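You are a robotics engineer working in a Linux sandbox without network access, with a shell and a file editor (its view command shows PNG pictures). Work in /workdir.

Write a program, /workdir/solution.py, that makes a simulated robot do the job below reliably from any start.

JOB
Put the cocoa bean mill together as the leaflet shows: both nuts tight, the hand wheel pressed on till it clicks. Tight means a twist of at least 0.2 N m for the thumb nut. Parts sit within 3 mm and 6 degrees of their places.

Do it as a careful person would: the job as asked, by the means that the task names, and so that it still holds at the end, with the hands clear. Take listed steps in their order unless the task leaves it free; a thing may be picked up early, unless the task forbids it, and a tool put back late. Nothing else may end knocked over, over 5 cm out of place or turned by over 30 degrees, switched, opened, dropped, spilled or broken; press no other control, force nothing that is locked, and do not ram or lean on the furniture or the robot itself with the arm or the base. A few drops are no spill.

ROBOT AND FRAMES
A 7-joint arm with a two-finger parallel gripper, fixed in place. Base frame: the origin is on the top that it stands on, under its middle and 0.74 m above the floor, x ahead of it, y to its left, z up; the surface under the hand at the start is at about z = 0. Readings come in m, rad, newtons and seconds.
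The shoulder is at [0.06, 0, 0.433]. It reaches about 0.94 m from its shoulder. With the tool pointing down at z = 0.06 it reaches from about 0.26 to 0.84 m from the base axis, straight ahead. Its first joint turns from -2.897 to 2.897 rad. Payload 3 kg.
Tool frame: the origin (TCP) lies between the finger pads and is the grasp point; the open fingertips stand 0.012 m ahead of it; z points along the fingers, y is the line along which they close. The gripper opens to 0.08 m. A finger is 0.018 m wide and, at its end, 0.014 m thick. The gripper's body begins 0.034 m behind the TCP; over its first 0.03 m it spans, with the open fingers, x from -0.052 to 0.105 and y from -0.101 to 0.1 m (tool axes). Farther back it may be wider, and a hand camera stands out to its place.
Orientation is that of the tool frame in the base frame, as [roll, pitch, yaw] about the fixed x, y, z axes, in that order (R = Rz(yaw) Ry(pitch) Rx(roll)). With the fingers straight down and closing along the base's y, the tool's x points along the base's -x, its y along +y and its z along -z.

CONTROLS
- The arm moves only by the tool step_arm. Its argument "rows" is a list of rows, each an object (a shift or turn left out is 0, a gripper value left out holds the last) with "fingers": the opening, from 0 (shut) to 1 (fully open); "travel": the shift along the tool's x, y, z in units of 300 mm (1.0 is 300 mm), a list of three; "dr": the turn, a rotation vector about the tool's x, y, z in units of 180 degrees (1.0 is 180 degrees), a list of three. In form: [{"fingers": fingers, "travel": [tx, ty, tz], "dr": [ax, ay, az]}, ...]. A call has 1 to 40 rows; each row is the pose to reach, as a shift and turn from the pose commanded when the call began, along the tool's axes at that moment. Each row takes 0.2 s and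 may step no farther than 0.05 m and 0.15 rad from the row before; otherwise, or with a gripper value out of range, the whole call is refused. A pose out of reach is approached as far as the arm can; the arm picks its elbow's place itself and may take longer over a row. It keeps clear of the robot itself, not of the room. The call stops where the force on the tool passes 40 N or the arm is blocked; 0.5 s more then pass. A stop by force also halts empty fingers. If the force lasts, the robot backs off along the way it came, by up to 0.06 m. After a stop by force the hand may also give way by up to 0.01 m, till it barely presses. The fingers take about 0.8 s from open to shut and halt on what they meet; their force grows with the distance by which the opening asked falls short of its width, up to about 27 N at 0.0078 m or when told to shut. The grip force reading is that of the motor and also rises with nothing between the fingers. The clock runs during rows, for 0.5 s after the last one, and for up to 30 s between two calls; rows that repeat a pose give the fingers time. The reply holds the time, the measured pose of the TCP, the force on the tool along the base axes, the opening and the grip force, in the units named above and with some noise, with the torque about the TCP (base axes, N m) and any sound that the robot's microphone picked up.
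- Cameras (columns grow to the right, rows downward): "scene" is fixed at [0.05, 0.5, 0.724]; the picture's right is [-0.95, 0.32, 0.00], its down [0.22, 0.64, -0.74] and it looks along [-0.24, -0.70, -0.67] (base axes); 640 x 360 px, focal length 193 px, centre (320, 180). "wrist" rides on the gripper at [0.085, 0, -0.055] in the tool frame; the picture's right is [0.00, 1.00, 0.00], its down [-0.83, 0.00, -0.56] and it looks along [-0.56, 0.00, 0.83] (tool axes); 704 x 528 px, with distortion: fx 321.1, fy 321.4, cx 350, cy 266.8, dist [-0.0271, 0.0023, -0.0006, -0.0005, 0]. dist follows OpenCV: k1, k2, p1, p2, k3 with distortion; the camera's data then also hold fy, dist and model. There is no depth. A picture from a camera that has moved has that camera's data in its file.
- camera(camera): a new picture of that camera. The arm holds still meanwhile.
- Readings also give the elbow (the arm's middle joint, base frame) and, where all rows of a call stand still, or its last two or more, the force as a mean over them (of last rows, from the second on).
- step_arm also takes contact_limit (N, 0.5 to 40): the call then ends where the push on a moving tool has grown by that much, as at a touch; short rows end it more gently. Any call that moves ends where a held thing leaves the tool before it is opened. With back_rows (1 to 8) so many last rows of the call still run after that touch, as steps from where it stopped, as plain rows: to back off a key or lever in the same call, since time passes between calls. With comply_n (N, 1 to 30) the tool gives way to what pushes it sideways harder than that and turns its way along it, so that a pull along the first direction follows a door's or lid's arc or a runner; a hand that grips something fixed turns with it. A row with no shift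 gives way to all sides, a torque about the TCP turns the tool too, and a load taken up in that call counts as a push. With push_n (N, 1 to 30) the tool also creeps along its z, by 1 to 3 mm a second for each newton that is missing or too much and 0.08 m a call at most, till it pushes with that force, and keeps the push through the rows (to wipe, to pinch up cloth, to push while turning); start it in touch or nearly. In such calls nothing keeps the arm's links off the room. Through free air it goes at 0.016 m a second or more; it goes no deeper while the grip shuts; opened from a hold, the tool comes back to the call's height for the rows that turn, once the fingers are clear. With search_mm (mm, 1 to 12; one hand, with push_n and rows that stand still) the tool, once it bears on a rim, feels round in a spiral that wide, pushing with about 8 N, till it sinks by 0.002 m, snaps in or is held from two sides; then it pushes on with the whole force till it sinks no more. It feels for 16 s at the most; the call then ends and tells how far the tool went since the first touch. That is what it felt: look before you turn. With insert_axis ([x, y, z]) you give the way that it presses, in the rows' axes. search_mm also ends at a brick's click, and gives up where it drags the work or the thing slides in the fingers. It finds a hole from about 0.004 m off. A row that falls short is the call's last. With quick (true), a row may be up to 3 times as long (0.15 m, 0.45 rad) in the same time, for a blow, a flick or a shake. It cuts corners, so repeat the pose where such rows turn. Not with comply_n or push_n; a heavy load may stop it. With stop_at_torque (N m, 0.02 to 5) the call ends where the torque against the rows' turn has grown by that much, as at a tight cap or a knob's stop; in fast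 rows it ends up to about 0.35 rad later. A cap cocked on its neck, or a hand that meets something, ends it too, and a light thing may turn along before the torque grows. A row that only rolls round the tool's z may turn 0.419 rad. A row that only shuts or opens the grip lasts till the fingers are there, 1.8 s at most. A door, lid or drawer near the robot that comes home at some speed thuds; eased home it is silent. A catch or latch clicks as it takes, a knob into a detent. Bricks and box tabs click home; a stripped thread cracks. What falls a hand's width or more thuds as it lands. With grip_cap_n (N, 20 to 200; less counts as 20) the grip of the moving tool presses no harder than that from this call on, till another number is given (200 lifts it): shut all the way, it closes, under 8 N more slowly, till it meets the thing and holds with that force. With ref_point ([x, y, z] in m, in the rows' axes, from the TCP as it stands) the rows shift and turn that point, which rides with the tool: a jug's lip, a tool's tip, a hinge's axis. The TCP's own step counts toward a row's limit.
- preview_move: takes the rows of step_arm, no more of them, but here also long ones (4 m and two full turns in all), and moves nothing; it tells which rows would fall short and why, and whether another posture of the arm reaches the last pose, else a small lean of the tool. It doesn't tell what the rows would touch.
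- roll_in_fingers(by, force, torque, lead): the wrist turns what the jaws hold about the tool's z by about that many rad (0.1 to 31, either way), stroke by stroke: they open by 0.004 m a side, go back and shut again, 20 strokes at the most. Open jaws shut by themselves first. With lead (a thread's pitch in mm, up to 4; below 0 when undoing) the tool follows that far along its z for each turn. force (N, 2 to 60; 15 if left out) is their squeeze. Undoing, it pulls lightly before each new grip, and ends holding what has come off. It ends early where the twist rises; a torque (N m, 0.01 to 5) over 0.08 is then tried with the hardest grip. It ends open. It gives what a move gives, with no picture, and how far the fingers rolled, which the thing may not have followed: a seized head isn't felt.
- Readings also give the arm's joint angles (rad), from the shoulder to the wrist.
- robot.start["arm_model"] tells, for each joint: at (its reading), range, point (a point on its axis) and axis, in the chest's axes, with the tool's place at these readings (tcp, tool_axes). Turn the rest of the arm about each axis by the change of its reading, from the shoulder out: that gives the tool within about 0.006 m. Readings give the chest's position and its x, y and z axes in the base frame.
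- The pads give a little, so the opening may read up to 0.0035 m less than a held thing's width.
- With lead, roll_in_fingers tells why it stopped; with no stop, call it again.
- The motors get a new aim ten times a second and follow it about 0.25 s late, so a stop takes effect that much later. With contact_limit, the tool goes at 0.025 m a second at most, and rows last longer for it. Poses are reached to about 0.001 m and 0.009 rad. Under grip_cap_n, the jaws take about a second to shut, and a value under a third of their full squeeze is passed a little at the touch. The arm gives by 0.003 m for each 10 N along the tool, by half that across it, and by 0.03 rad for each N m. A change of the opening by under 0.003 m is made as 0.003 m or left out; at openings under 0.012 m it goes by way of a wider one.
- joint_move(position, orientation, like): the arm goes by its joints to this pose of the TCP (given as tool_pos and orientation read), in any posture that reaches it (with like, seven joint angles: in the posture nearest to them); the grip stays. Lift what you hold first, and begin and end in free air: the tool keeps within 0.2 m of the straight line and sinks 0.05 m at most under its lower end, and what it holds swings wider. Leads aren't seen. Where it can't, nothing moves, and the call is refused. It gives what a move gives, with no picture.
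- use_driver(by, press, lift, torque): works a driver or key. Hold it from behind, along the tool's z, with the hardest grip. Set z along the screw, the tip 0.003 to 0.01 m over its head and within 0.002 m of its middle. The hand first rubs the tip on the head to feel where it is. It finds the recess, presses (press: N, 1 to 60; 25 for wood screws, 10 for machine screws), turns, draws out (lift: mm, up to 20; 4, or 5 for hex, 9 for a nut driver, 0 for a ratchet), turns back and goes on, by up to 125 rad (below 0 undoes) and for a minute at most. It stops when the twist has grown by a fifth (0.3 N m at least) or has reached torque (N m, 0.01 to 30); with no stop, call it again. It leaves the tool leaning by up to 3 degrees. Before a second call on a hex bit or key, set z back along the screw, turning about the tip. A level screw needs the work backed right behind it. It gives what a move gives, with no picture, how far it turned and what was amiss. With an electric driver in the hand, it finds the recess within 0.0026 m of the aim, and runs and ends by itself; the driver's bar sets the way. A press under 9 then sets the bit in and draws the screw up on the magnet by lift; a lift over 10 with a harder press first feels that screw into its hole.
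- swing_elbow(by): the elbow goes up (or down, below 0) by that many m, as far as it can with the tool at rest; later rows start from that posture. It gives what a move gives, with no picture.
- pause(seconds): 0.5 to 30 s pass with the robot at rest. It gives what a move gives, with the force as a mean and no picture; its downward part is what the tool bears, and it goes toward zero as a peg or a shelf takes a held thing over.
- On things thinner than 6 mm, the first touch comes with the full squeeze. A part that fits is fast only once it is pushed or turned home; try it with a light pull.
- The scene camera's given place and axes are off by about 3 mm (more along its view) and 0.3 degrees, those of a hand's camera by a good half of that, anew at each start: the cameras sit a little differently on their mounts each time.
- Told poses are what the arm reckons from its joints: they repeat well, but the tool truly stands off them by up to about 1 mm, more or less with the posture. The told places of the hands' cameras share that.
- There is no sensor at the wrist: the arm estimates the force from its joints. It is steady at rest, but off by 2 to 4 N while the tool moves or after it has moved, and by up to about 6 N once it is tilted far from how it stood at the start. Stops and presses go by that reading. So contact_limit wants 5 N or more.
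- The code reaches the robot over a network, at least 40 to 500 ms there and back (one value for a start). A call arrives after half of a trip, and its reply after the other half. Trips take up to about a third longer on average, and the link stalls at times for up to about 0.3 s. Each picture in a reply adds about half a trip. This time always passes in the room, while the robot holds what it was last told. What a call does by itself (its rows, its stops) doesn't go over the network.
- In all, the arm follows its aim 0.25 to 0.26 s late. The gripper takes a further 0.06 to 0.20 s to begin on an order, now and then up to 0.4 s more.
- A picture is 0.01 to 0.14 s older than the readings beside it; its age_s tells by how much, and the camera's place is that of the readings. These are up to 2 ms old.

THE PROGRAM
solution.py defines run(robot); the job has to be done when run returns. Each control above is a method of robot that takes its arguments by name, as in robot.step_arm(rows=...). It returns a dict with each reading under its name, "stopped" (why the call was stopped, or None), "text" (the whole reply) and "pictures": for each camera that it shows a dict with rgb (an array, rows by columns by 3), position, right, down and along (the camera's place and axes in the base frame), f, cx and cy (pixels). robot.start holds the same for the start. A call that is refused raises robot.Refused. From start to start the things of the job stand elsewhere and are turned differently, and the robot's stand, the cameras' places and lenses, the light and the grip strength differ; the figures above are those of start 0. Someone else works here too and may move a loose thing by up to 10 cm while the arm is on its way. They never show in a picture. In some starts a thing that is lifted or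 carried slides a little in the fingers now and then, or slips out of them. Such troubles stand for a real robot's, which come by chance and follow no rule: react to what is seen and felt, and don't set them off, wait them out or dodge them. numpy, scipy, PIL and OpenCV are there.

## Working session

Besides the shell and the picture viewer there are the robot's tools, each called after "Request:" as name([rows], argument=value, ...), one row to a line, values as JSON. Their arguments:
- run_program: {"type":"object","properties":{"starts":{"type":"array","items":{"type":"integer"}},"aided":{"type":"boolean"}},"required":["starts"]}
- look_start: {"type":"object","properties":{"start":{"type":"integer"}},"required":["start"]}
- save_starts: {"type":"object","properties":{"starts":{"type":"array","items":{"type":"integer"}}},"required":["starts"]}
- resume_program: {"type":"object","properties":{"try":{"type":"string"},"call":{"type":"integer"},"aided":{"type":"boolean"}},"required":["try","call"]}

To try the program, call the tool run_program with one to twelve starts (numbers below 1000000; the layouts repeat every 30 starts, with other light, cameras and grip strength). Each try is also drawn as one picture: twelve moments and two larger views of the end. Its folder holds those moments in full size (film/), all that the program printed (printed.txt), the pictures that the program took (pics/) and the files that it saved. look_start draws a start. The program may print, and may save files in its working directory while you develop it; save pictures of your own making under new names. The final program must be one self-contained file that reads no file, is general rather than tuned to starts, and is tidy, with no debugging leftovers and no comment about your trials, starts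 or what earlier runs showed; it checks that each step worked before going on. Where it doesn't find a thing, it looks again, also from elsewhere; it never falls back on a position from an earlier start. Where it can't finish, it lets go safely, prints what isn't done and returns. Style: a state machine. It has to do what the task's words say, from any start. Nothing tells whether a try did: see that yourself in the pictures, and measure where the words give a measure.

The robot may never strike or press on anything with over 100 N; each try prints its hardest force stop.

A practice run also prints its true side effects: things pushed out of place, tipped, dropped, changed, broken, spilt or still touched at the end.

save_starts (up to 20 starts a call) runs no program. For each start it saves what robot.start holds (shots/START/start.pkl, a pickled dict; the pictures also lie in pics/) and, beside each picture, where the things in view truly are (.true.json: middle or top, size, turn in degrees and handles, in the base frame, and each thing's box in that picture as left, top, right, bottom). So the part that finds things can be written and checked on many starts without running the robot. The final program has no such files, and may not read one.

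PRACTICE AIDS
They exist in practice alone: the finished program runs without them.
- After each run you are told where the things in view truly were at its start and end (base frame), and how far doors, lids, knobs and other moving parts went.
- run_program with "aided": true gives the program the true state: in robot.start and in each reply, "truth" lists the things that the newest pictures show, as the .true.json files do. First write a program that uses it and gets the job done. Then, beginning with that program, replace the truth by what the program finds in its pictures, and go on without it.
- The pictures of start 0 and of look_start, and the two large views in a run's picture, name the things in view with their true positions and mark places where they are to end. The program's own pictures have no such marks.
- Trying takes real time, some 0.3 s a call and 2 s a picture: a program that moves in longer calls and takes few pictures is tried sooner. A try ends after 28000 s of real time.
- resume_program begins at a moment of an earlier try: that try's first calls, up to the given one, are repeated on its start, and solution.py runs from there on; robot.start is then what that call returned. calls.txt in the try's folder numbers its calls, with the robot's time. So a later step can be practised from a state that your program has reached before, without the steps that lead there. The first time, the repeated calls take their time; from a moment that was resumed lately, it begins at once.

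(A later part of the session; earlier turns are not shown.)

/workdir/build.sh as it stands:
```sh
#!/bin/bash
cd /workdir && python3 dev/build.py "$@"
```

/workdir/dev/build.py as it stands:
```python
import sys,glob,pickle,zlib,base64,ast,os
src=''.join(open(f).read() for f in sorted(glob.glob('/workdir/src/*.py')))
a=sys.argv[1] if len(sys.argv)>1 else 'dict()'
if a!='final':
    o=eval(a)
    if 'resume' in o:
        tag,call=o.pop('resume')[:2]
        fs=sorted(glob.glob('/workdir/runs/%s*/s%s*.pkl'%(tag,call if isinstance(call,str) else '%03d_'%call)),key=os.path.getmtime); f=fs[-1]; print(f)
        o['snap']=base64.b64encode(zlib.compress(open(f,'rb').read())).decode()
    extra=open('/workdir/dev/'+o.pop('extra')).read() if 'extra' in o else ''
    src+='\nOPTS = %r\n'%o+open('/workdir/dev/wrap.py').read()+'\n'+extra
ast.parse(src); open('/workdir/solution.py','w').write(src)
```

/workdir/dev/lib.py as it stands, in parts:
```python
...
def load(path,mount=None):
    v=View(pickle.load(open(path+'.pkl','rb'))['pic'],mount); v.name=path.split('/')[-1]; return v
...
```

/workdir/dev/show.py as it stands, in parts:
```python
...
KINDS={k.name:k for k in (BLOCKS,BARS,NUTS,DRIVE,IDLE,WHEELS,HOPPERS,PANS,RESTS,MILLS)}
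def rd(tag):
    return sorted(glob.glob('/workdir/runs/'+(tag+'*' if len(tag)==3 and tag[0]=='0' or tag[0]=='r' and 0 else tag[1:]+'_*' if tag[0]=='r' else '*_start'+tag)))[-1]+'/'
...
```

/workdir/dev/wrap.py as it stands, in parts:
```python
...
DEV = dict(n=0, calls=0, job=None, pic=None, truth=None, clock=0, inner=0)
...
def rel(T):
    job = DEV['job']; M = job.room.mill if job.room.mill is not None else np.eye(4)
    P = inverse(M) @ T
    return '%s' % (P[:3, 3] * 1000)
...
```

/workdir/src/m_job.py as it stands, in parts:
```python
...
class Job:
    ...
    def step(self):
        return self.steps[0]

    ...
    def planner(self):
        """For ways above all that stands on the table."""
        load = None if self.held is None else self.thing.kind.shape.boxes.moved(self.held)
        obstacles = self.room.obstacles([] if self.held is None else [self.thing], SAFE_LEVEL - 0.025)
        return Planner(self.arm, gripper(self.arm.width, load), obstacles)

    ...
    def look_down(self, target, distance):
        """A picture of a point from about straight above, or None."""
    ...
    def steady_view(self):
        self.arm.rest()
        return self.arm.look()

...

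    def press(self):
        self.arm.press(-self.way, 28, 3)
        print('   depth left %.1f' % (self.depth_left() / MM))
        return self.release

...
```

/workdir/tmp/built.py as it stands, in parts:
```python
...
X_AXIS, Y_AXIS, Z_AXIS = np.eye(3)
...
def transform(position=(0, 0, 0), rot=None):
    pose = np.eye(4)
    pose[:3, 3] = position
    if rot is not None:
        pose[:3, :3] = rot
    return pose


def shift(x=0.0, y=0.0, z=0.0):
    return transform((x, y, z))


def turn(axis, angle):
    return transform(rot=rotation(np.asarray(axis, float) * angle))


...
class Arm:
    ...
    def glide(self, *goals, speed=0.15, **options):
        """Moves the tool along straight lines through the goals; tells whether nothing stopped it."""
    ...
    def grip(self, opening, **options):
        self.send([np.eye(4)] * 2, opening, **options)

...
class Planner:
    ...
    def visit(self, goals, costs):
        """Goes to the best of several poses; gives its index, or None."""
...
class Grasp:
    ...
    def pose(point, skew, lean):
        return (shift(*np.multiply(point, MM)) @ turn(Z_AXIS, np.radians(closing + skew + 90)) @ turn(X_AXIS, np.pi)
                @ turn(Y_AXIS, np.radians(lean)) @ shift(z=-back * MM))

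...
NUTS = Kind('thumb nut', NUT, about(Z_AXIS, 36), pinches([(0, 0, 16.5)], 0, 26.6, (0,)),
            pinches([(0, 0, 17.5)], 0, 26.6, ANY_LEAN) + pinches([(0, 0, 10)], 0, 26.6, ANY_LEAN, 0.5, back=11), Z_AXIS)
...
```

```bash
cd /workdir && L=runs/019_start3/log.txt; n=$(grep -n '\[choose\] hand wheel' $L | head -1 | cut -d: -f1); tail -n +$n $L | grep -v pause | cut -c1-420 | head -90
```

```text
[choose] hand wheel t=777 #264 real 749 
[approach] hand wheel t=777 #264 real 750 
   #265 step_arm  -> [ 51.9  -0.2 141.3] F[ 0.5  2.5 -0.5] w69.8 
   #266 joint_move  -> [162.6 -27.9 187.4] F[ 1.5  3.7 -0.8] w69.8 
   #267 joint_move  -> [162.9 -27.5 147.8] F[2.2 1.9 0.6] w69.8 
   p060 see_thing 0.94 n96 at [162.7 -27.1   0. ] moved [-0.1  0.7  0. ] rot [0. 0. 0.]
   #270 step_arm {'contact_limit': 10} -> [162.1 -26.4  52.1] F[2.2 2.9 0.3] w69.8 
   p061 see_thing 0.78 n144 at [162.7 -26.9   0. ] moved [-0.   0.1  0. ] rot [ 0.  0. -0.]
[pick] hand wheel t=793 #272 real 760 
   #273 step_arm {'contact_limit': 8} -> [163.1 -27.2  22.9] F[1.3 2.2 0.8] w69.8 
   #274 step_arm  -> [163.2 -27.3  23. ] F[1.5 2.5 1.1] w57.3 
   #275 step_arm  -> [163.1 -27.4  52.2] F[ 2.7  2.6 -2.2] w57.3 
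   #276 step_arm  -> [162.3 -27.1 146.5] F[-0.2  1.8 -1. ] w57.3 
   p062 see_held 0.70 n134 at [-15.8  -0.1  16.5] moved [-0.  -0.1 -0.2] rot [ 0.  -0.4  0. ]
[carry] hand wheel t=801 #277 real 768 
   #278 joint_move  -> [163.  -27.3 187. ] F[ 3.1  2.  -1.3] w57.3 
   #279 joint_move  -> [116.5 -18.2 175.4] F[ 0.3  2.4 -0.1] w57.3 
   #280 step_arm {'contact_limit': 10} -> [115.6 -18.1  75.4] F[ 3.7  1.  -0.7] w57.3 
[line_up] hand wheel t=815 #280 real 781 
   #281 step_arm {'contact_limit': 10} -> [115.5 -18.3  75.4] F[3.8 0.6 0.4] w57.3 
   p063 see_held 0.71 n134 at [-15.8  -0.1  16.4] moved [ 0.   0.  -0.1] rot [-0.  -0.3 -0. ]
   p063 see_mill 0.59 n357 at [-0.5 -0.   0.6] moved [-0.5 -0.   0.6] rot [-0.1 -0.  -0. ]
   #284 step_arm {'contact_limit': 10} -> [106.3 -19.3  75.9] F[ 1.5  2.7 -0.7] w57.3 
   p064 see_held 0.72 n134 at [-16.1  -0.1  16.4] moved [-0.3 -0.  -0. ] rot [ 0.  -0.6 -0. ]
   p064 see_mill 0.54 n373 at [-0.4 -0.1  0.8] moved [ 0.1 -0.1  0.2] rot [-0. -0. -0.]
[insert] hand wheel t=821 #286 real 789 
   #287 step_arm {'contact_limit': 10} -> [ 86.2 -18.1  76.3] F[ 5.3  1.8 -3.5] w57.3 heard: snap
   depth left -0.3
[press] hand wheel t=824 #287 real 792 
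   #288 step_arm {'push_n': 28, 'search_mm': 3, 'insert_axis': [-0.723, 0.009, 0.691]} -> [ 86.  -18.9  75.2] F[9.  5.1 5.1] w57.3 the tool went since the first touch: [-0.0003, -0.0006, -0.0011]
   depth left -0.5
[release] hand wheel t=841 #288 real 828 
   #289 step_arm  -> [ 86.1 -18.7  75.2] F[ 1.1  2.2 -0.8] w62.2 
   #290 step_arm  -> [112.4 -21.   70.6] F[1.9 3.3 0.7] w62.2 
   #291 step_arm  -> [116.  -18.  175.8] F[ 1.9  2.1 -0.4] w62.2 
[check] hand wheel t=846 #291 real 833 
   p065 check 0.95 n217 at [ 64.  -18.5  74.7] moved [0.5 0.1 1.1] rot [ 0.  -0.   0.5]
[choose] bean hopper t=848 #293 real 835 
[approach] bean hopper t=848 #293 real 835 
   #294 step_arm  -> [116.5 -18.3 175.9] F[ 1.8  2.5 -0.4] w23.2 
   #295 joint_move  -> [254.8  83.5 146. ] F[ 0.1  0.8 -1.4] w23.2 
   #296 joint_move  -> [361.  120.3 229.8] F[ 0.2 -0.3 -2.1] w23.2 
   p066 see_thing 0.11 n271 at [364.4 123.9   0. ] moved [3.4 3.7 0. ] rot [0.  0.  1.7]
[survey] bean hopper t=857 #298 real 842 the part is not where it was
   #299 joint_move  -> [ 47.5 194.4 384.2] F[0.6 1.3 0.7] w23.2 
   #300 joint_move  -> [-250.3  -28.8  400.5] F[-0.1  1.4  0.4] w23.2 
   #302 joint_move  -> [ 50.5 -28.7 400.6] F[1.3 2.7 0.2] w23.2 
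   #304 joint_move  -> [ 350.3 -151.8  401.1] F[-0.1  2.2  0.6] w23.2 
[choose] bean hopper t=871 #305 real 855 
[survey] bean hopper t=871 #305 real 856 the hand cannot get at the part or its seat
   #306 joint_move  -> [-200.4  -78.6  400.9] F[ 2.1  0.7 -0.2] w23.2 
   #308 joint_move  -> [100.  -78.4 401. ] F[-0.8  2.5  1.1] w23.2 
   #310 joint_move  -> [ 329.  -149.4  398.8] F[-0.1  3.  -1. ] w23.2 
[choose] bean hopper t=887 #311 real 869 
[survey] bean hopper t=887 #311 real 870 the hand cannot get at the part or its seat
   #312 joint_move  -> [ 14.3  77.7 441.2] F[ 0.   1.4 -0.6] w23.2 
   #313 joint_move  -> [-300.6   20.9  400.9] F[ 0.3  1.8 -0.8] w23.2 
   #315 joint_move  -> [  0.1  21.2 400.6] F[0.9 1.2 1.5] w23.2 
   #317 joint_move  -> [ 300.2 -101.4  400.8] F[0.3 2.7 1.2] w23.2 
[choose] bean hopper t=903 #318 real 883 
[survey] bean hopper t=903 #318 real 883 the part was not found
   #319 joint_move  -> [-250.3  -28.9  400.3] F[1.  3.2 0.5] w23.2 
   #321 joint_move  -> [ 50.8 -29.6 400.8] F[0.1 1.5 0.5] w23.2 
   #323 joint_move  -> [ 350.1 -151.5  400.7] F[-0.7  2.7 -1. ] w23.2 
[choose] bean hopper t=918 #324 real 895 
[survey] bean hopper t=918 #324 real 897 the hand cannot get at the part or its seat
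   #325 joint_move  -> [-200.5  -78.7  400.9] F[ 1.3  3.1 -0.1] w23.2 
   #327 joint_move  -> [100.6 -79.1 400.5] F[ 0.2  2.3 -0.3] w23.2 
   #329 joint_move  -> [ 329.2 -149.3  399.1] F[0.4 2.7 1. ] w23.2 
[choose] bean hopper t=933 #330 real 909 
[survey] bean hopper t=933 #330 real 910 the hand cannot get at the part or its seat
   #331 joint_move  -> [ 14.3  78.1 441.4] F[1.  2.6 1.2] w23.2 
   #332 joint_move  -> [-300.5   20.9  400.5] F[1.  1.7 0.5] w23.2 
   #334 joint_move  -> [ -0.4  22.3 401.3] F[0.1 2.  0.8] w23.2 
   #336 joint_move  -> [ 300.5 -101.3  400.8] F[ 1.3  3.5 -0.3] w23.2 
[choose] bean hopper t=950 #337 real 924 
[survey] bean hopper t=950 #337 real 924 the part was not found
   #338 joint_move  -> [-250.   -28.7  400.4] F[ 2.   2.7 -0.5] w23.2 
   #340 joint_move  -> [ 49.9 -29.  400.9] F[ 0.8  0.6 -0.2] w23.2 
   #342 joint_move  -> [ 350.4 -151.5  400.7] F[1.3 4.1 1.1] w23.2 
[choose] bean hopper t=965 #343 real 936 
[give_up] bean hopper t=965 #343 real 938 the hand cannot get at the part or its seat
Not done: bean hopper, nib pan (the hand cannot get at the part or its seat).
```

View /workdir/runs/019_start3/film.png

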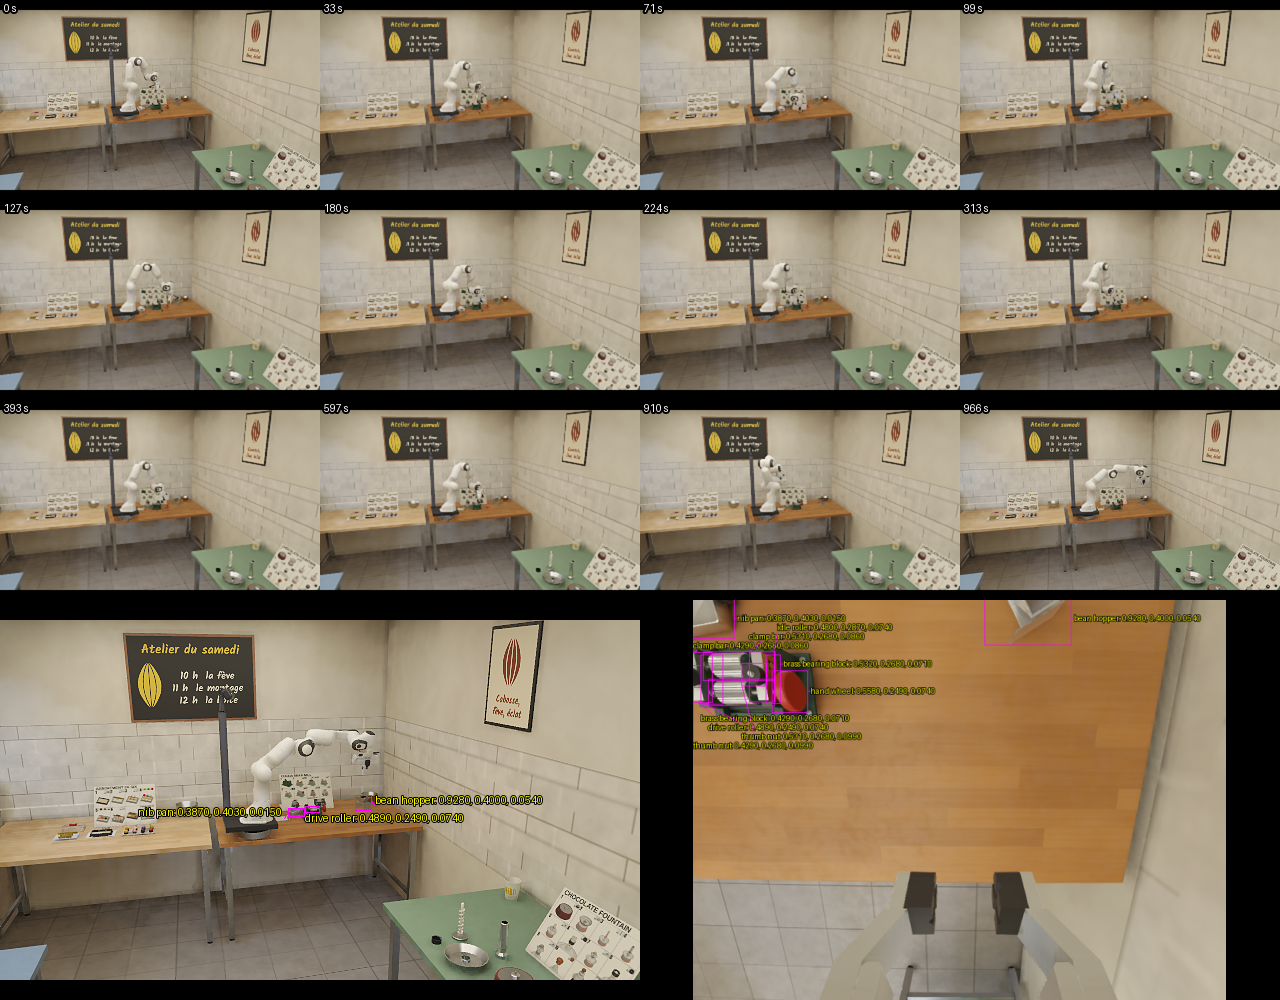

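```bash
cd /workdir && export OMP_NUM_THREADS=1 OPENBLAS_NUM_THREADS=1 && cat > dev/events.py <<'EOF'
import glob,pickle,sys,numpy as np
np.set_printoptions(suppress=True,precision=0)
def events(d):
    known=[]; mill=None; out=[]
    files=sorted(glob.glob(d+'/p[0-9]*.pkl')); Ds=[pickle.load(open(f,'rb')) for f in files]
    M=[D['mill'] for D in Ds if D['mill'] is not None][-1]; Mi=np.linalg.inv(M)
    for f,D in zip(files,Ds):
        n=int(f[-7:-4]); first=D['loose']==[] and D['fitted']==[]
        for t in D['truth'] or []:
            c=np.array(t['centre']); p=(Mi[:3,:3]@c+Mi[:3,3])*1000
            if any(k[0]==t['name'] and np.linalg.norm(k[1]-c)<0.004 for k in known): continue
            if D['held'] is not None and D['thing'][0].split()[-1] in t['name']:
                if np.linalg.norm((D['pic']['position']-c))<0.19: continue
            known.append((t['name'],c))
            if not first: out.append('p%d %s %s tilt %s yaw %.0f r%.2f'%(n,t['name'],p,t['tilt'],t['yaw']-np.degrees(np.arctan2(M[1,0],M[0,0])),np.hypot(*c[:2])))
    return out
if __name__=='__main__':
    for a in sys.argv[1:]:
        for d in sorted(glob.glob('/workdir/runs/'+a+'*')): print(d[14:]); print('  '+'\n  '.join(events(d)))
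EOF
python3 dev/events.py 019
```

```text
019_start0
  p14 brass bearing block [-51.   1.  71.] tilt 0 yaw 180 r0.46
  p18 brass bearing block [ 182. -240.    9.] tilt 0 yaw 165 r0.61
  p23 brass bearing block [ 51.   0. 100.] tilt 0 yaw 180 r0.55
  p27 brass bearing block [51.  1. 71.] tilt 0 yaw 183 r0.55
  p29 drive roller [  9. -18.  75.] tilt 90 yaw 90 r0.51
  p35 idle roller [-0. 19. 75.] tilt 90 yaw -90 r0.52
  p38 clamp bar [-48. 128.   8.] tilt 90 yaw 168 r0.55
  p46 clamp bar [-50. -11. 109.] tilt 49 yaw 5 r0.46
  p50 clamp bar [ 140. -300.    6.] tilt 0 yaw -45 r0.57
  p55 clamp bar [51.  0. 86.] tilt 0 yaw 0 r0.55
  p59 clamp bar [-28. -86.   9.] tilt 174 yaw 214 r0.44
  p61 thumb nut [-51.   1. 103.] tilt 0 yaw 126 r0.46
  p67 thumb nut [51.  0. 99.] tilt 0 yaw -2 r0.55
  p71 hand wheel [105.  31.  18.] tilt 40 yaw -18 r0.61
019_start12
  p14 brass bearing block [-50.   1.  71.] tilt 0 yaw -180 r0.50
  p20 brass bearing block [52.  1. 71.] tilt 0 yaw -180 r0.60
  p26 drive roller [  9. -17.  75.] tilt 90 yaw -90 r0.56
  p32 idle roller [ 2. 19. 75.] tilt 90 yaw -90 r0.54
  p38 clamp bar [-50.   1.  86.] tilt 0 yaw 1 r0.50
019_start3
  p14 brass bearing block [-50.  -0.  71.] tilt 0 yaw -180 r0.51
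  p18 brass bearing block [ 140. -300.    9.] tilt 0 yaw -120 r0.62
  p23 brass bearing block [52. -0. 71.] tilt 0 yaw 180 r0.60
  p29 drive roller [  9. -18.  75.] tilt 90 yaw -90 r0.55
  p35 idle roller [-0. 19. 75.] tilt 90 yaw -90 r0.56
  p41 clamp bar [-51.  -0.  86.] tilt 0 yaw 0 r0.51
  p47 clamp bar [51. -0. 86.] tilt 0 yaw 0 r0.59
  p53 thumb nut [-51.  -0.  99.] tilt 0 yaw 59 r0.51
  p54 class nib bowl [570. 320.  35.] tilt 0 yaw 0 r1.20
  p59 thumb nut [51. -0. 99.] tilt 0 yaw 59 r0.59
  p65 hand wheel [ 78. -19.  74.] tilt 90 yaw -90 r0.61
  p66 bean hopper [448. 132.  54.] tilt 0 yaw -149 r1.01
019_start9
  p10 brass bearing block [-192.   12.    9.] tilt 0 yaw -28 r0.65
  p19 brass bearing block [-52.   1.  71.] tilt 0 yaw 0 r0.52
  p23 brass bearing block [-179. -300.    9.] tilt 0 yaw 285 r0.61
  p28 brass bearing block [51.  0. 71.] tilt 0 yaw 180 r0.43
  p34 drive roller [  9. -19.  75.] tilt 90 yaw 270 r0.46
  p40 idle roller [-0. 19. 75.] tilt 90 yaw 270 r0.48
  p43 clamp bar [-132.   59.    8.] tilt 90 yaw 99 r0.62
  p51 clamp bar [-48. -13. 110.] tilt 95 yaw 100 r0.51
  p55 clamp bar [-180. -301.    6.] tilt 0 yaw 105 r0.61
  p60 clamp bar [51.  0. 86.] tilt 0 yaw 0 r0.43
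  p61 clamp bar [-149.   42.    6.] tilt 0 yaw 277 r0.63
  p66 thumb nut [-51.   0.  99.] tilt 0 yaw 25 r0.52
  p72 thumb nut [51.  0. 99.] tilt 0 yaw 129 r0.43
```

```bash
cd /workdir && for s in 0 9; do L=runs/019_start$s/log.txt; n=$(grep -n '\[choose\] hand wheel' $L | head -1 | cut -d: -f1); tail -n +$n $L | grep -v pause | cut -c1-250 | head -42; done
```

```text
[choose] hand wheel t=687 #305 real 689 
[approach] hand wheel t=687 #305 real 690 
   #306 step_arm  -> [ 50.9  -0.1 142. ] F[1.  0.3 0.3] w69.5 
   #307 joint_move  -> [ 51.1  -0.8 181.8] F[ 0.3 -0.1 -0.1] w69.5 
   #308 joint_move  -> [222.  -17.7 237.9] F[ 0.5  0.1 -0.4] w69.5 
   #309 joint_move  -> [221.7 -17.8 147.9] F[-1.2 -0.3 -0.8] w69.5 
   p068 see_thing 0.69 n150 at [221.2 -18.    0. ] moved [-0.4  0.2  0. ] rot [0. 0. 0.]
   #312 step_arm {'contact_limit': 10} -> [220.8 -18.1  52.5] F[ 0.8 -0.9  1.2] w69.5 
   p069 see_thing 0.49 n318 at [220.8 -18.6   0. ] moved [-0.4 -0.6  0. ] rot [0.  0.  0.1]
[pick] hand wheel t=703 #314 real 701 
   #315 step_arm {'contact_limit': 8} -> [220.6 -18.4  22. ] F[ 1.1 -0.8  1.2] w69.5 
   #316 step_arm  -> [220.5 -18.4  22.1] F[ 1.2 -0.8  1.2] w57.0 
   #317 step_arm  -> [219.8 -18.1  52.5] F[ 0.7 -0.2  0.4] w57.0 
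   #318 step_arm  -> [220.3 -19.1 147.3] F[ 0.2 -1.1 -1. ] w57.0 
   p070 see_held 0.69 n213 at [11.3 -0.  18.4] moved [ 1.9 -0.  -1.6] rot [ 0.1 -1.9 -0. ]
[carry] hand wheel t=710 #319 real 708 
   #320 joint_move  -> [220.3 -19.1 238.5] F[ 1.6 -1.3 -0.4] w57.0 
   #321 joint_move  -> [187.3 -33.4 160.2] F[ 0.5 -2.3  1.5] w57.0 
   #322 joint_move  -> [114.3 -17.8 206. ] F[-0.4 -1.1  3.1] w57.0 
   #323 joint_move  -> [114.5 -18.  165.5] F[-0.6 -0.9  3.9] w57.0 
   #324 step_arm {'contact_limit': 10} -> [114.3 -17.   99.3] F[-0.7 -0.2  3.5] w0.0 stopped in row 14: the held thing left the tool; the commanded pose is now the measured one
[lost] hand wheel t=720 #324 real 719 
   #325 step_arm  -> [114.5 -17.1  99.3] F[-0.6 -0.2  3.5] w68.9 
[survey] hand wheel t=722 #325 real 720 the part slipped from the fingers
   #326 joint_move  -> [-38.9  79.5 367. ] F[-1.7 -0.2  0.7] w68.9 
   #327 joint_move  -> [-249.8  -28.7  400.8] F[-0.4  0.7  0.4] w68.9 
   #329 joint_move  -> [ 50.8 -28.5 401.1] F[-1.8  0.1 -1.3] w68.9 
   #331 joint_move  -> [ 349.6 -151.9  400.2] F[-0.8 -1.2  0.6] w68.9 
[choose] hand wheel t=734 #332 real 732 
[approach] hand wheel t=734 #332 real 732 
   #333 step_arm  -> [ 349.6 -151.6  401.4] F[-0.4 -1.9  0.9] w68.9 
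   #334 joint_move  -> [108.8  31.1 147.1] F[-0.7 -1.5  1.9] w68.9 
   p074 see_thing 0.37 n148 at [108.1  30.9   0. ] moved [-0.5 -0.7  0. ] rot [0.  0.  1.7]
   #337 step_arm {'contact_limit': 10} -> [107.8  31.7  52.2] F[-0.5 -2.2  1.7] w68.9 
   p075 see_thing 0.16 n318 at [108.  31.   0.] moved [-0.1  0.1  0. ] rot [ 0.   0.  -0.1]
[back_off] hand wheel t=750 #339 real 743 the way to the part is not as it was
   #340 step_arm  -> [107.8  30.2 147.1] F[ 0.  -1.1  0.1] w68.9 
[survey] hand wheel t=752 #340 real 744 
   #341 joint_move  -> [-199.8  -78.   401.3] F[ 0.2 -0.1 -0.5] w68.9 
   #343 joint_move  -> [100.8 -78.7 400.8] F[-1.7  0.7 -0.7] w68.9 
   #345 joint_move  -> [ 328.6 -149.1  399.6] F[-0.8  0.6  0.5] w68.9 
[choose] hand wheel t=762 #346 real 754 
[choose] hand wheel t=804 #317 real 790 
[approach] hand wheel t=804 #317 real 791 
   #318 step_arm  -> [ 50.8   0.7 141.4] F[ 0.  -0.5  0.7] w69.1 
   #319 joint_move  -> [ -38.  -202.9  187.6] F[-1.2  0.  -0.2] w69.1 
   #320 joint_move  -> [ -37.8 -202.8  147.9] F[ 0.3 -0.2 -1.5] w69.1 
   p073 see_thing 0.72 n148 at [ -38. -202.    0.] moved [0. 1. 0.] rot [0.  0.  0.1]
   #323 step_arm {'contact_limit': 10} -> [ -37.9 -203.1   53.3] F[-0.1 -0.4 -0.7] w69.1 
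   p074 see_thing 0.49 n224 at [ -37.9 -202.2    0. ] moved [ 0.1 -0.2  0. ] rot [0.  0.  0.1]
[pick] hand wheel t=819 #325 real 801 
   #326 step_arm {'contact_limit': 8} -> [ -38.2 -202.1   23.1] F[ 0.2  1.7 -0.3] w69.1 
   #327 step_arm  -> [ -38.  -202.1   23. ] F[ 0.2  1.8 -0.3] w57.5 
   #328 step_arm  -> [ -38.3 -202.1   52.1] F[-0.2 -1.6 -2.6] w57.5 
   #329 step_arm  -> [ -37.6 -202.1  138.7] F[-0.4  1.3 -1.2] w0.0 stopped in row 4: the held thing left the tool; the commanded pose is now the measured one
[lost] hand wheel t=826 #329 real 806 
   #330 step_arm  -> [ -37.6 -202.2  138.6] F[-0.6  1.2 -1.1] w69.7 
[survey] hand wheel t=828 #330 real 807 the part slipped from the fingers
   #331 joint_move  -> [-250.1  -27.9  400.5] F[-0.4  0.1 -0.8] w69.7 
   #333 joint_move  -> [ 50.5 -28.5 400.5] F[0.8 0.  0.6] w69.7 
   #335 joint_move  -> [350.3  68.8 372.9] F[ 2.9 -0.3  1.2] w69.7 
[choose] hand wheel t=837 #336 real 817 
[approach] hand wheel t=837 #336 real 818 
   #337 step_arm  -> [349.8  68.8 372.7] F[2.6 0.2 2.4] w69.7 
   #338 joint_move  -> [  38.4 -187.   147.3] F[1.2 0.9 1. ] w69.7 
   p078 see_thing 0.27 n146 at [  36.9 -183.7    0. ] moved [-1.6  3.2  0. ] rot [ 0.  0. -0.]
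[survey] hand wheel t=847 #340 real 825 the part is not where it was
   #341 joint_move  -> [-200.2 -201.9  400.3] F[-1.5 -0.2 -0.3] w69.7 
   #343 joint_move  -> [100.1 -78.3 400.5] F[1.5 2.3 0. ] w69.7 
   #345 joint_move  -> [120.4 312.6 478. ] F[0.9 0.5 0.5] w69.7 
   #346 joint_move  -> [400.5  18.5 372.6] F[ 1.7 -0.6  1.9] w69.7 
[choose] hand wheel t=860 #347 real 836 
[approach] hand wheel t=860 #347 real 837 
   #348 step_arm  -> [400.3  18.9 372.8] F[ 1.6 -0.8  2. ] w69.7 
   #349 joint_move  -> [  45.9 -189.5  147.5] F[-0.1 -1.  -1.1] w69.7 
   p082 see_thing 0.26 n148 at [  45.8 -188.7    0. ] moved [-0.4  0.4  0. ] rot [0. 0. 0.]
[survey] hand wheel t=870 #351 real 844 the part is not where it was
   #352 joint_move  -> [-300.2 -100.9  399.8] F[-0.7  1.2 -1.6] w69.7 
   #354 joint_move  -> [   0.7 -101.4  400.4] F[-1.3 -0.3 -1.3] w69.7 
   #356 joint_move  -> [369.3  91.1 376.9] F[1.2 0.4 1.2] w69.7 
[choose] hand wheel t=880 #357 real 854 
[approach] hand wheel t=880 #357 real 855 
   #358 step_arm  -> [369.1  91.3 376.8] F[1.3 0.3 1.3] w69.7 
   #359 joint_move  -> [  37.6 -187.1  147.6] F[-1.1 -1.6  0.9] w69.7 
```

```bash
cd /workdir && for s in 0 9; do L=runs/019_start$s/log.txt; n=$(grep -n '\[choose\] left clamp bar' $L | head -1 | cut -d: -f1); tail -n +$n $L | grep -v -e pause -e joint_move | cut -c1-170 | head -48; echo; done
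```

```text
[choose] left clamp bar t=228 #149 real 241 
[approach] left clamp bar t=228 #149 real 241 
   #150 step_arm  -> [  0.3  34.8 164.2] F[-1.3  1.6 -1.8] w28.4 
   p036 see_thing 0.90 n122 at [-59.8 126.8   0. ] moved [0.2 0.1 0. ] rot [ 0.   0.  -0.1]
   #155 step_arm {'contact_limit': 10} -> [-60.  126.5  46.8] F[-0.6 -1.3  0.4] w28.4 
   p037 see_thing 0.85 n187 at [-60.1 126.9   0. ] moved [-0.3  0.1  0. ] rot [ 0.  0. -0.]
[pick] left clamp bar t=242 #157 real 251 
   #158 step_arm {'contact_limit': 8} -> [-60.3 127.5  16.1] F[ 1.  -1.7 -0.2] w28.4 
   #159 step_arm  -> [-59.5 127.8  17. ] F[ 0.8 -1.5 -0.2] w15.5 
   #160 step_arm  -> [-59.9 127.5  47.5] F[-0.4 -2.5 -0.8] w15.5 
   #161 step_arm  -> [-60.3 127.4 126.9] F[-0.2 -1.  -0.3] w0.0 stopped in row 4: the held thing left the tool; the commanded pose is now the measured one
[lost] left clamp bar t=248 #161 real 256 
   #162 step_arm  -> [-60.4 127.5 126.9] F[-0.1 -0.8 -0.2] w28.1 
[survey] left clamp bar t=250 #162 real 257 the part slipped from the fingers
[choose] left clamp bar t=260 #168 real 268 
[approach] left clamp bar t=260 #168 real 269 
   #169 step_arm  -> [ 349.6 -152.   400.5] F[ 1.2 -2.2 -0.4] w28.1 
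   p041 see_thing 0.57 n120 at [-45.3 125.4   0. ] moved [ 1.9 -4.4  0. ] rot [ 0.   0.  -0.4]
   #173 step_arm {'contact_limit': 10} -> [-44.9 126.   46.9] F[-1.  -1.   1.4] w28.1 
   p042 see_thing 0.43 n187 at [-48.4 124.2   0. ] moved [-3.1 -1.2  0. ] rot [0.  0.  0.2]
[pick] left clamp bar t=274 #175 real 278 
   #176 step_arm {'contact_limit': 8} -> [-48.1 124.1  16.8] F[-0.9 -0.4  0.1] w28.1 
   #177 step_arm  -> [-48.2 124.2  17. ] F[-1.6 -0.9 -0.1] w11.7 
   #178 step_arm  -> [-48.6 124.6  47.3] F[-0.2 -2.1 -0.5] w11.7 
   #179 step_arm  -> [-48.7 123.3 141.8] F[ 0.1 -1.3 -1.2] w11.7 
   p043 see_held 0.49 n134 at [-16.1   0.1  23.8] moved [-13.2   0.1   7. ] rot [ -0.1 -17.6   0.1]
[carry] left clamp bar t=280 #180 real 288 
   #183 step_arm {'contact_limit': 10} -> [-51.4  -2.9 150.9] F[-0.2  0.5 -2.3] w11.7 
[line_up] left clamp bar t=286 #183 real 299 
   #184 step_arm {'contact_limit': 10} -> [-50.9  -3.8 150.3] F[ 0.   1.3 -2.5] w11.7 
   p044 see_held 0.56 n125 at [-22.1   0.4  30.8] moved [-5.9  0.3  7. ] rot [-0.2 -4.4  0.1]
   p044 see_mill 0.42 n984 at [-0.1 -0.2 -0.1] moved [-0.1 -0.2 -0.1] rot [-0. -0. -0.]
   #187 step_arm {'contact_limit': 10} -> [-51.1  -3.  150.3] F[-1.4  0.6 -2.2] w11.7 
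   p045 see_held 0.58 n125 at [-22.6   0.4  31.2] moved [-0.5 -0.   0.4] rot [-0.  -1.   0.1]
   p045 see_mill 0.47 n718 at [-0.1 -0.3  0.1] moved [ 0.  -0.1  0.2] rot [-0.   0.   0.1]
[insert] left clamp bar t=290 #189 real 307 
   #190 step_arm {'contact_limit': 10} -> [-51.3  -2.2 130.6] F[-0.7  1.3 -1.6] w11.9 stopped in row 7: the force on the tool changed by as much as was asked; the command
   depth left 12.2
[release] left clamp bar t=293 #190 real 310 
   #191 step_arm  -> [-51.2  -2.1 130.5] F[-0.8  1.3 -0.8] w20.9 
   #192 step_arm  -> [-51.2  -2.1 150.3] F[-0.4  1.  -1.9] w20.9 
   #193 step_arm  -> [-50.9  -3.6 153.9] F[-1.2  1.1 -0.3] w20.9 
[check] left clamp bar t=296 #193 real 313 
   p046 check 0.42 n152 at [-50.8  -0.8  89.7] moved [ 0.6 -0.6 -2.3] rot [-0.2  0.6  1.7]
[choose] right clamp bar t=297 #195 real 314 
[approach] right clamp bar t=297 #195 real 315 
   #196 step_arm  -> [-51.   -3.5 153.7] F[-1.3  1.2 -0.3] w77.5 
   p047 see_thing 0.88 n150 at [  98.9 -102.8    0. ] moved [-0.2 -0.4  0. ] rot [0.  0.  0.2]

[choose] left clamp bar t=260 #162 real 269 
[approach] left clamp bar t=260 #162 real 269 
   #163 step_arm  -> [ -0.2  17.9 164. ] F[-1.6 -0.8 -1.2] w27.8 
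   p041 see_thing 0.90 n124 at [-133.    55.3    0. ] moved [-0.8  0.2  0. ] rot [0.  0.  1.4]
   #167 step_arm {'contact_limit': 10} -> [-133.4   55.4   46. ] F[ 0.9 -0.1  0.1] w27.8 
   p042 see_thing 0.83 n189 at [-133.3   55.4    0. ] moved [-0.3  0.1  0. ] rot [0. 0. 0.]
[pick] left clamp bar t=272 #169 real 278 
   #170 step_arm {'contact_limit': 8} -> [-133.3   56.1   16.1] F[-0.5  0.1  0. ] w27.8 
   #171 step_arm  -> [-133.3   56.1   16.1] F[-0.2 -0.6 -0.6] w15.4 
   #172 step_arm  -> [-133.2   55.6   45.4] F[ 0.5 -1.9 -1.9] w15.4 
   #173 step_arm  -> [-133.1   56.1  120.3] F[ 2.6 -1.8 -0.1] w0.0 stopped in row 4: the held thing left the tool; the commanded pose is now the measured one
[lost] left clamp bar t=279 #173 real 284 
   #174 step_arm  -> [-133.3   56.3  120.3] F[ 2.1 -1.7 -0.2] w28.1 
[survey] left clamp bar t=281 #174 real 285 the part slipped from the fingers
[choose] left clamp bar t=292 #180 real 296 
[approach] left clamp bar t=292 #180 real 297 
   #181 step_arm  -> [349.9  69.3 373. ] F[2.3 0.8 2.3] w28.1 
   p046 see_thing 0.60 n164 at [-129.1   57.9    0. ] moved [ 2.5 -3.1  0. ] rot [0.  0.  3.7]
   #186 step_arm {'contact_limit': 10} -> [-130.1   58.1   45.9] F[0.3 0.2 1.5] w28.1 
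   p047 see_thing 0.42 n189 at [-129.7   58.3    0. ] moved [-0.7  0.4  0. ] rot [0.  0.  0.2]
[pick] left clamp bar t=310 #188 real 309 
   #189 step_arm {'contact_limit': 8} -> [-130.1   58.5   16.1] F[-1.2  0.6  0.4] w28.1 
   #190 step_arm  -> [-130.1   58.7   16.4] F[-0.1  1.5  0.3] w11.9 
   #191 step_arm  -> [-129.6   58.4   46. ] F[0.  1.4 0.3] w11.9 
   #192 step_arm  -> [-129.2   58.6  140.6] F[-0.1  0.1 -1.2] w11.9 
   p048 see_held 0.35 n116 at [-11.3  -0.6  21.8] moved [-10.9  -0.6   5.4] rot [ 0.1 -7.5  0.2]
[carry] left clamp bar t=317 #193 real 317 
   #196 step_arm {'contact_limit': 10} -> [-51.3   0.9 138.9] F[ 1.3  1.5 -0.9] w11.6 
[line_up] left clamp bar t=322 #196 real 325 
   #197 step_arm {'contact_limit': 10} -> [-51.3  -0.4 138.5] F[ 0.8 -0.2 -1.6] w11.6 
   p049 see_held 0.39 n144 at [ 0.6 -0.4 22.3] moved [ 1.  -0.4  5.9] rot [  0.1 -18.   -0.2]
   p049 see_mill 0.40 n1202 at [ 0.1 -0.2  0. ] moved [ 0.1 -0.2  0. ] rot [-0.1  0.   0. ]
   #200 step_arm {'contact_limit': 10} -> [-50.4  -6.8 134.3] F[ 0.7  0.2 -1.1] w11.6 
   p050 see_held 0.58 n132 at [-12.1   0.   31.6] moved [-12.7   0.5   9.3] rot [ -0.3 -13.6   0.2]
   p050 see_mill 0.43 n1411 at [0.  0.3 0.2] moved [-0.1  0.5  0.2] rot [0.1 0.  0. ]
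[insert] left clamp bar t=328 #202 real 333 
   #203 step_arm {'contact_limit': 10} -> [-50.5  -7.  129.7] F[-1.6  0.5 -0.8] w11.6 stopped in row 8: the force on the tool changed by as much as was asked; the command
   depth left 16.5
[release] left clamp bar t=330 #203 real 336 
   #204 step_arm  -> [-50.5  -5.6 129.4] F[-0.7  1.1  0. ] w21.6 
   #205 step_arm  -> [-50.3  -5.7 138.5] F[-0.3  2.  -0.7] w21.6 
   #206 step_arm  -> [-51.4  -0.  141.8] F[-0.8  0.7 -0.1] w21.6 
[check] left clamp bar t=334 #206 real 339 
   p051 check 0.45 n167 at [-50.2   0.6  93.3] moved [ 0.5  1.5 -3. ] rot [-1.4  0.   1. ]
[choose] right clamp bar t=335 #208 real 341 
[approach] right clamp bar t=335 #208 real 341 
   #209 step_arm  -> [-51.5  -0.2 141.7] F[-0.8  0.8 -0.2] w78.3 
   p052 see_thing 0.84 n144 at [  2.7 143.1   0. ] moved [-0.7 -0.5  0. ] rot [0.  0.  0.1]
```

```bash
cd /workdir && export OMP_NUM_THREADS=1 OPENBLAS_NUM_THREADS=1 && sed -i "s/^def rd(tag):/def rd(tag):\n    if '_' in tag: return sorted(glob.glob('\/workdir\/runs\/%s_start%s'%tuple(tag.split('_'))))[-1]+'\/'/" dev/show.py && python3 dev/show.py 019_0:37,42,43,75 019_9:42,47,48,78
```

```text
(no output)
```

View /workdir/tmp/a.png

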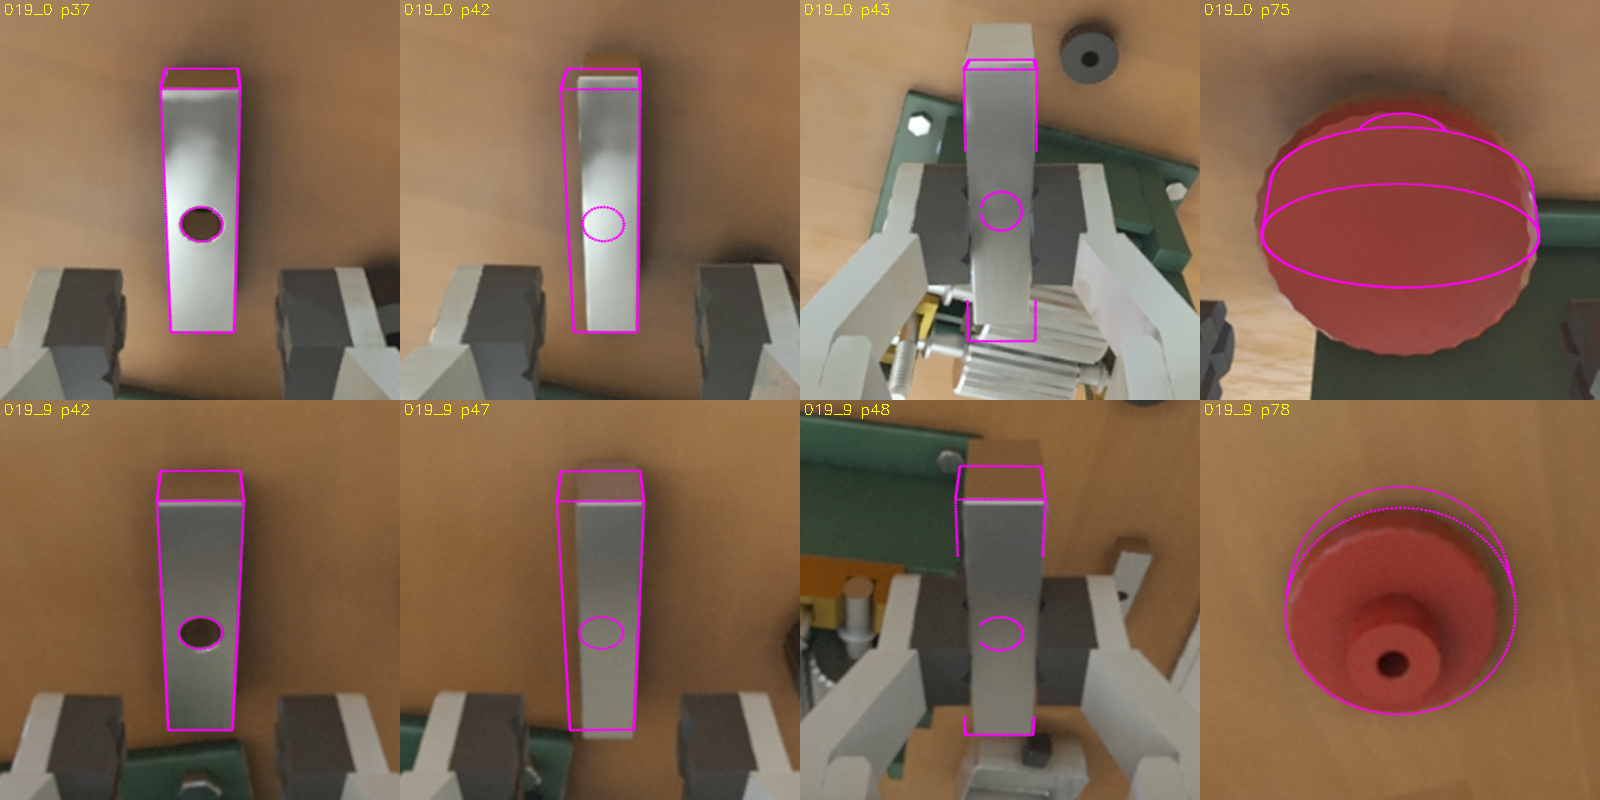

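```bash
cd /workdir && python3 - <<'EOF'
p='src/m_job.py'; s=open(p).read()
s=s.replace('''    def press(self):
        self.arm.press(-self.way, 28, 3)
''','''    def press(self):
        if 'snap' not in self.arm.text:
            self.arm.press(-self.way, 28, 3)
''')
open(p,'w').write(s)
EOF
cat > dev/x1.py <<'EOF'
_steps=leaflet_steps
def leaflet_steps(): return [s for s in _steps() if s.kind is not NUTS]
def lost(self):
    arm=self.arm; name=self.thing.kind.name; at=arm.pose[:3,3].copy(); start=self.thing0
    self.held=None; arm.grip(0.06)
    arm.glide(shift(z=max(0.001,0.2-arm.pose[2,3]))@arm.pose)
    best=None
    for d in (0.45,):
        self.look_down(at*(1,1,0),d)
        known=[t.pose[:3,3] for t in self.room.loose+self.room.fitted if t is not self.thing and t.kind is self.thing.kind]
        c=[t for t in DEV['truth'] if name in t['name'] and all(np.linalg.norm(t['centre']-k)>0.02 for k in known)]
        best=min(c,key=lambda t:np.linalg.norm(t['centre']-at),default=None)
    self.trouble='DROP %s at %s picked %s -> %s'%(name,rel(transform(at)),rel(start),best and (rel(transform(best['centre'])),best['tilt']))
    if best:
        c=np.array(best['centre']); self.look_down(c,0.25)
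        for yaw in np.radians([0,120,240]):
            goals=[shift(*c)@turn(Z_AXIS,yaw+a)@shift(0.05,0,h)@turn(X_AXIS,np.pi) for a in (0,-0.4,0.4) for h in (0.13,0.18)]
            if self.planner().visit(goals,0.3*np.arange(6)) is not None: self.steady_view()
    self.room.loose.remove(self.thing); self.steps.pop(0)
    return self.choose
Job.lost=lost
_pick=Job.pick
def pick(self):
    self.thing0=self.thing.pose; return _pick(self)
Job.pick=pick
def failed(self,trouble,state):
    self.trouble=trouble; self.step.tries+=1
    if self.step.tries>1 and self.held is None: self.steps.pop(0); return self.survey if self.steps else None
    return state
Job.failed=failed
EOF
./build.sh "dict(verbose=1,extra='x1.py')"
```

```text
(no output)
```

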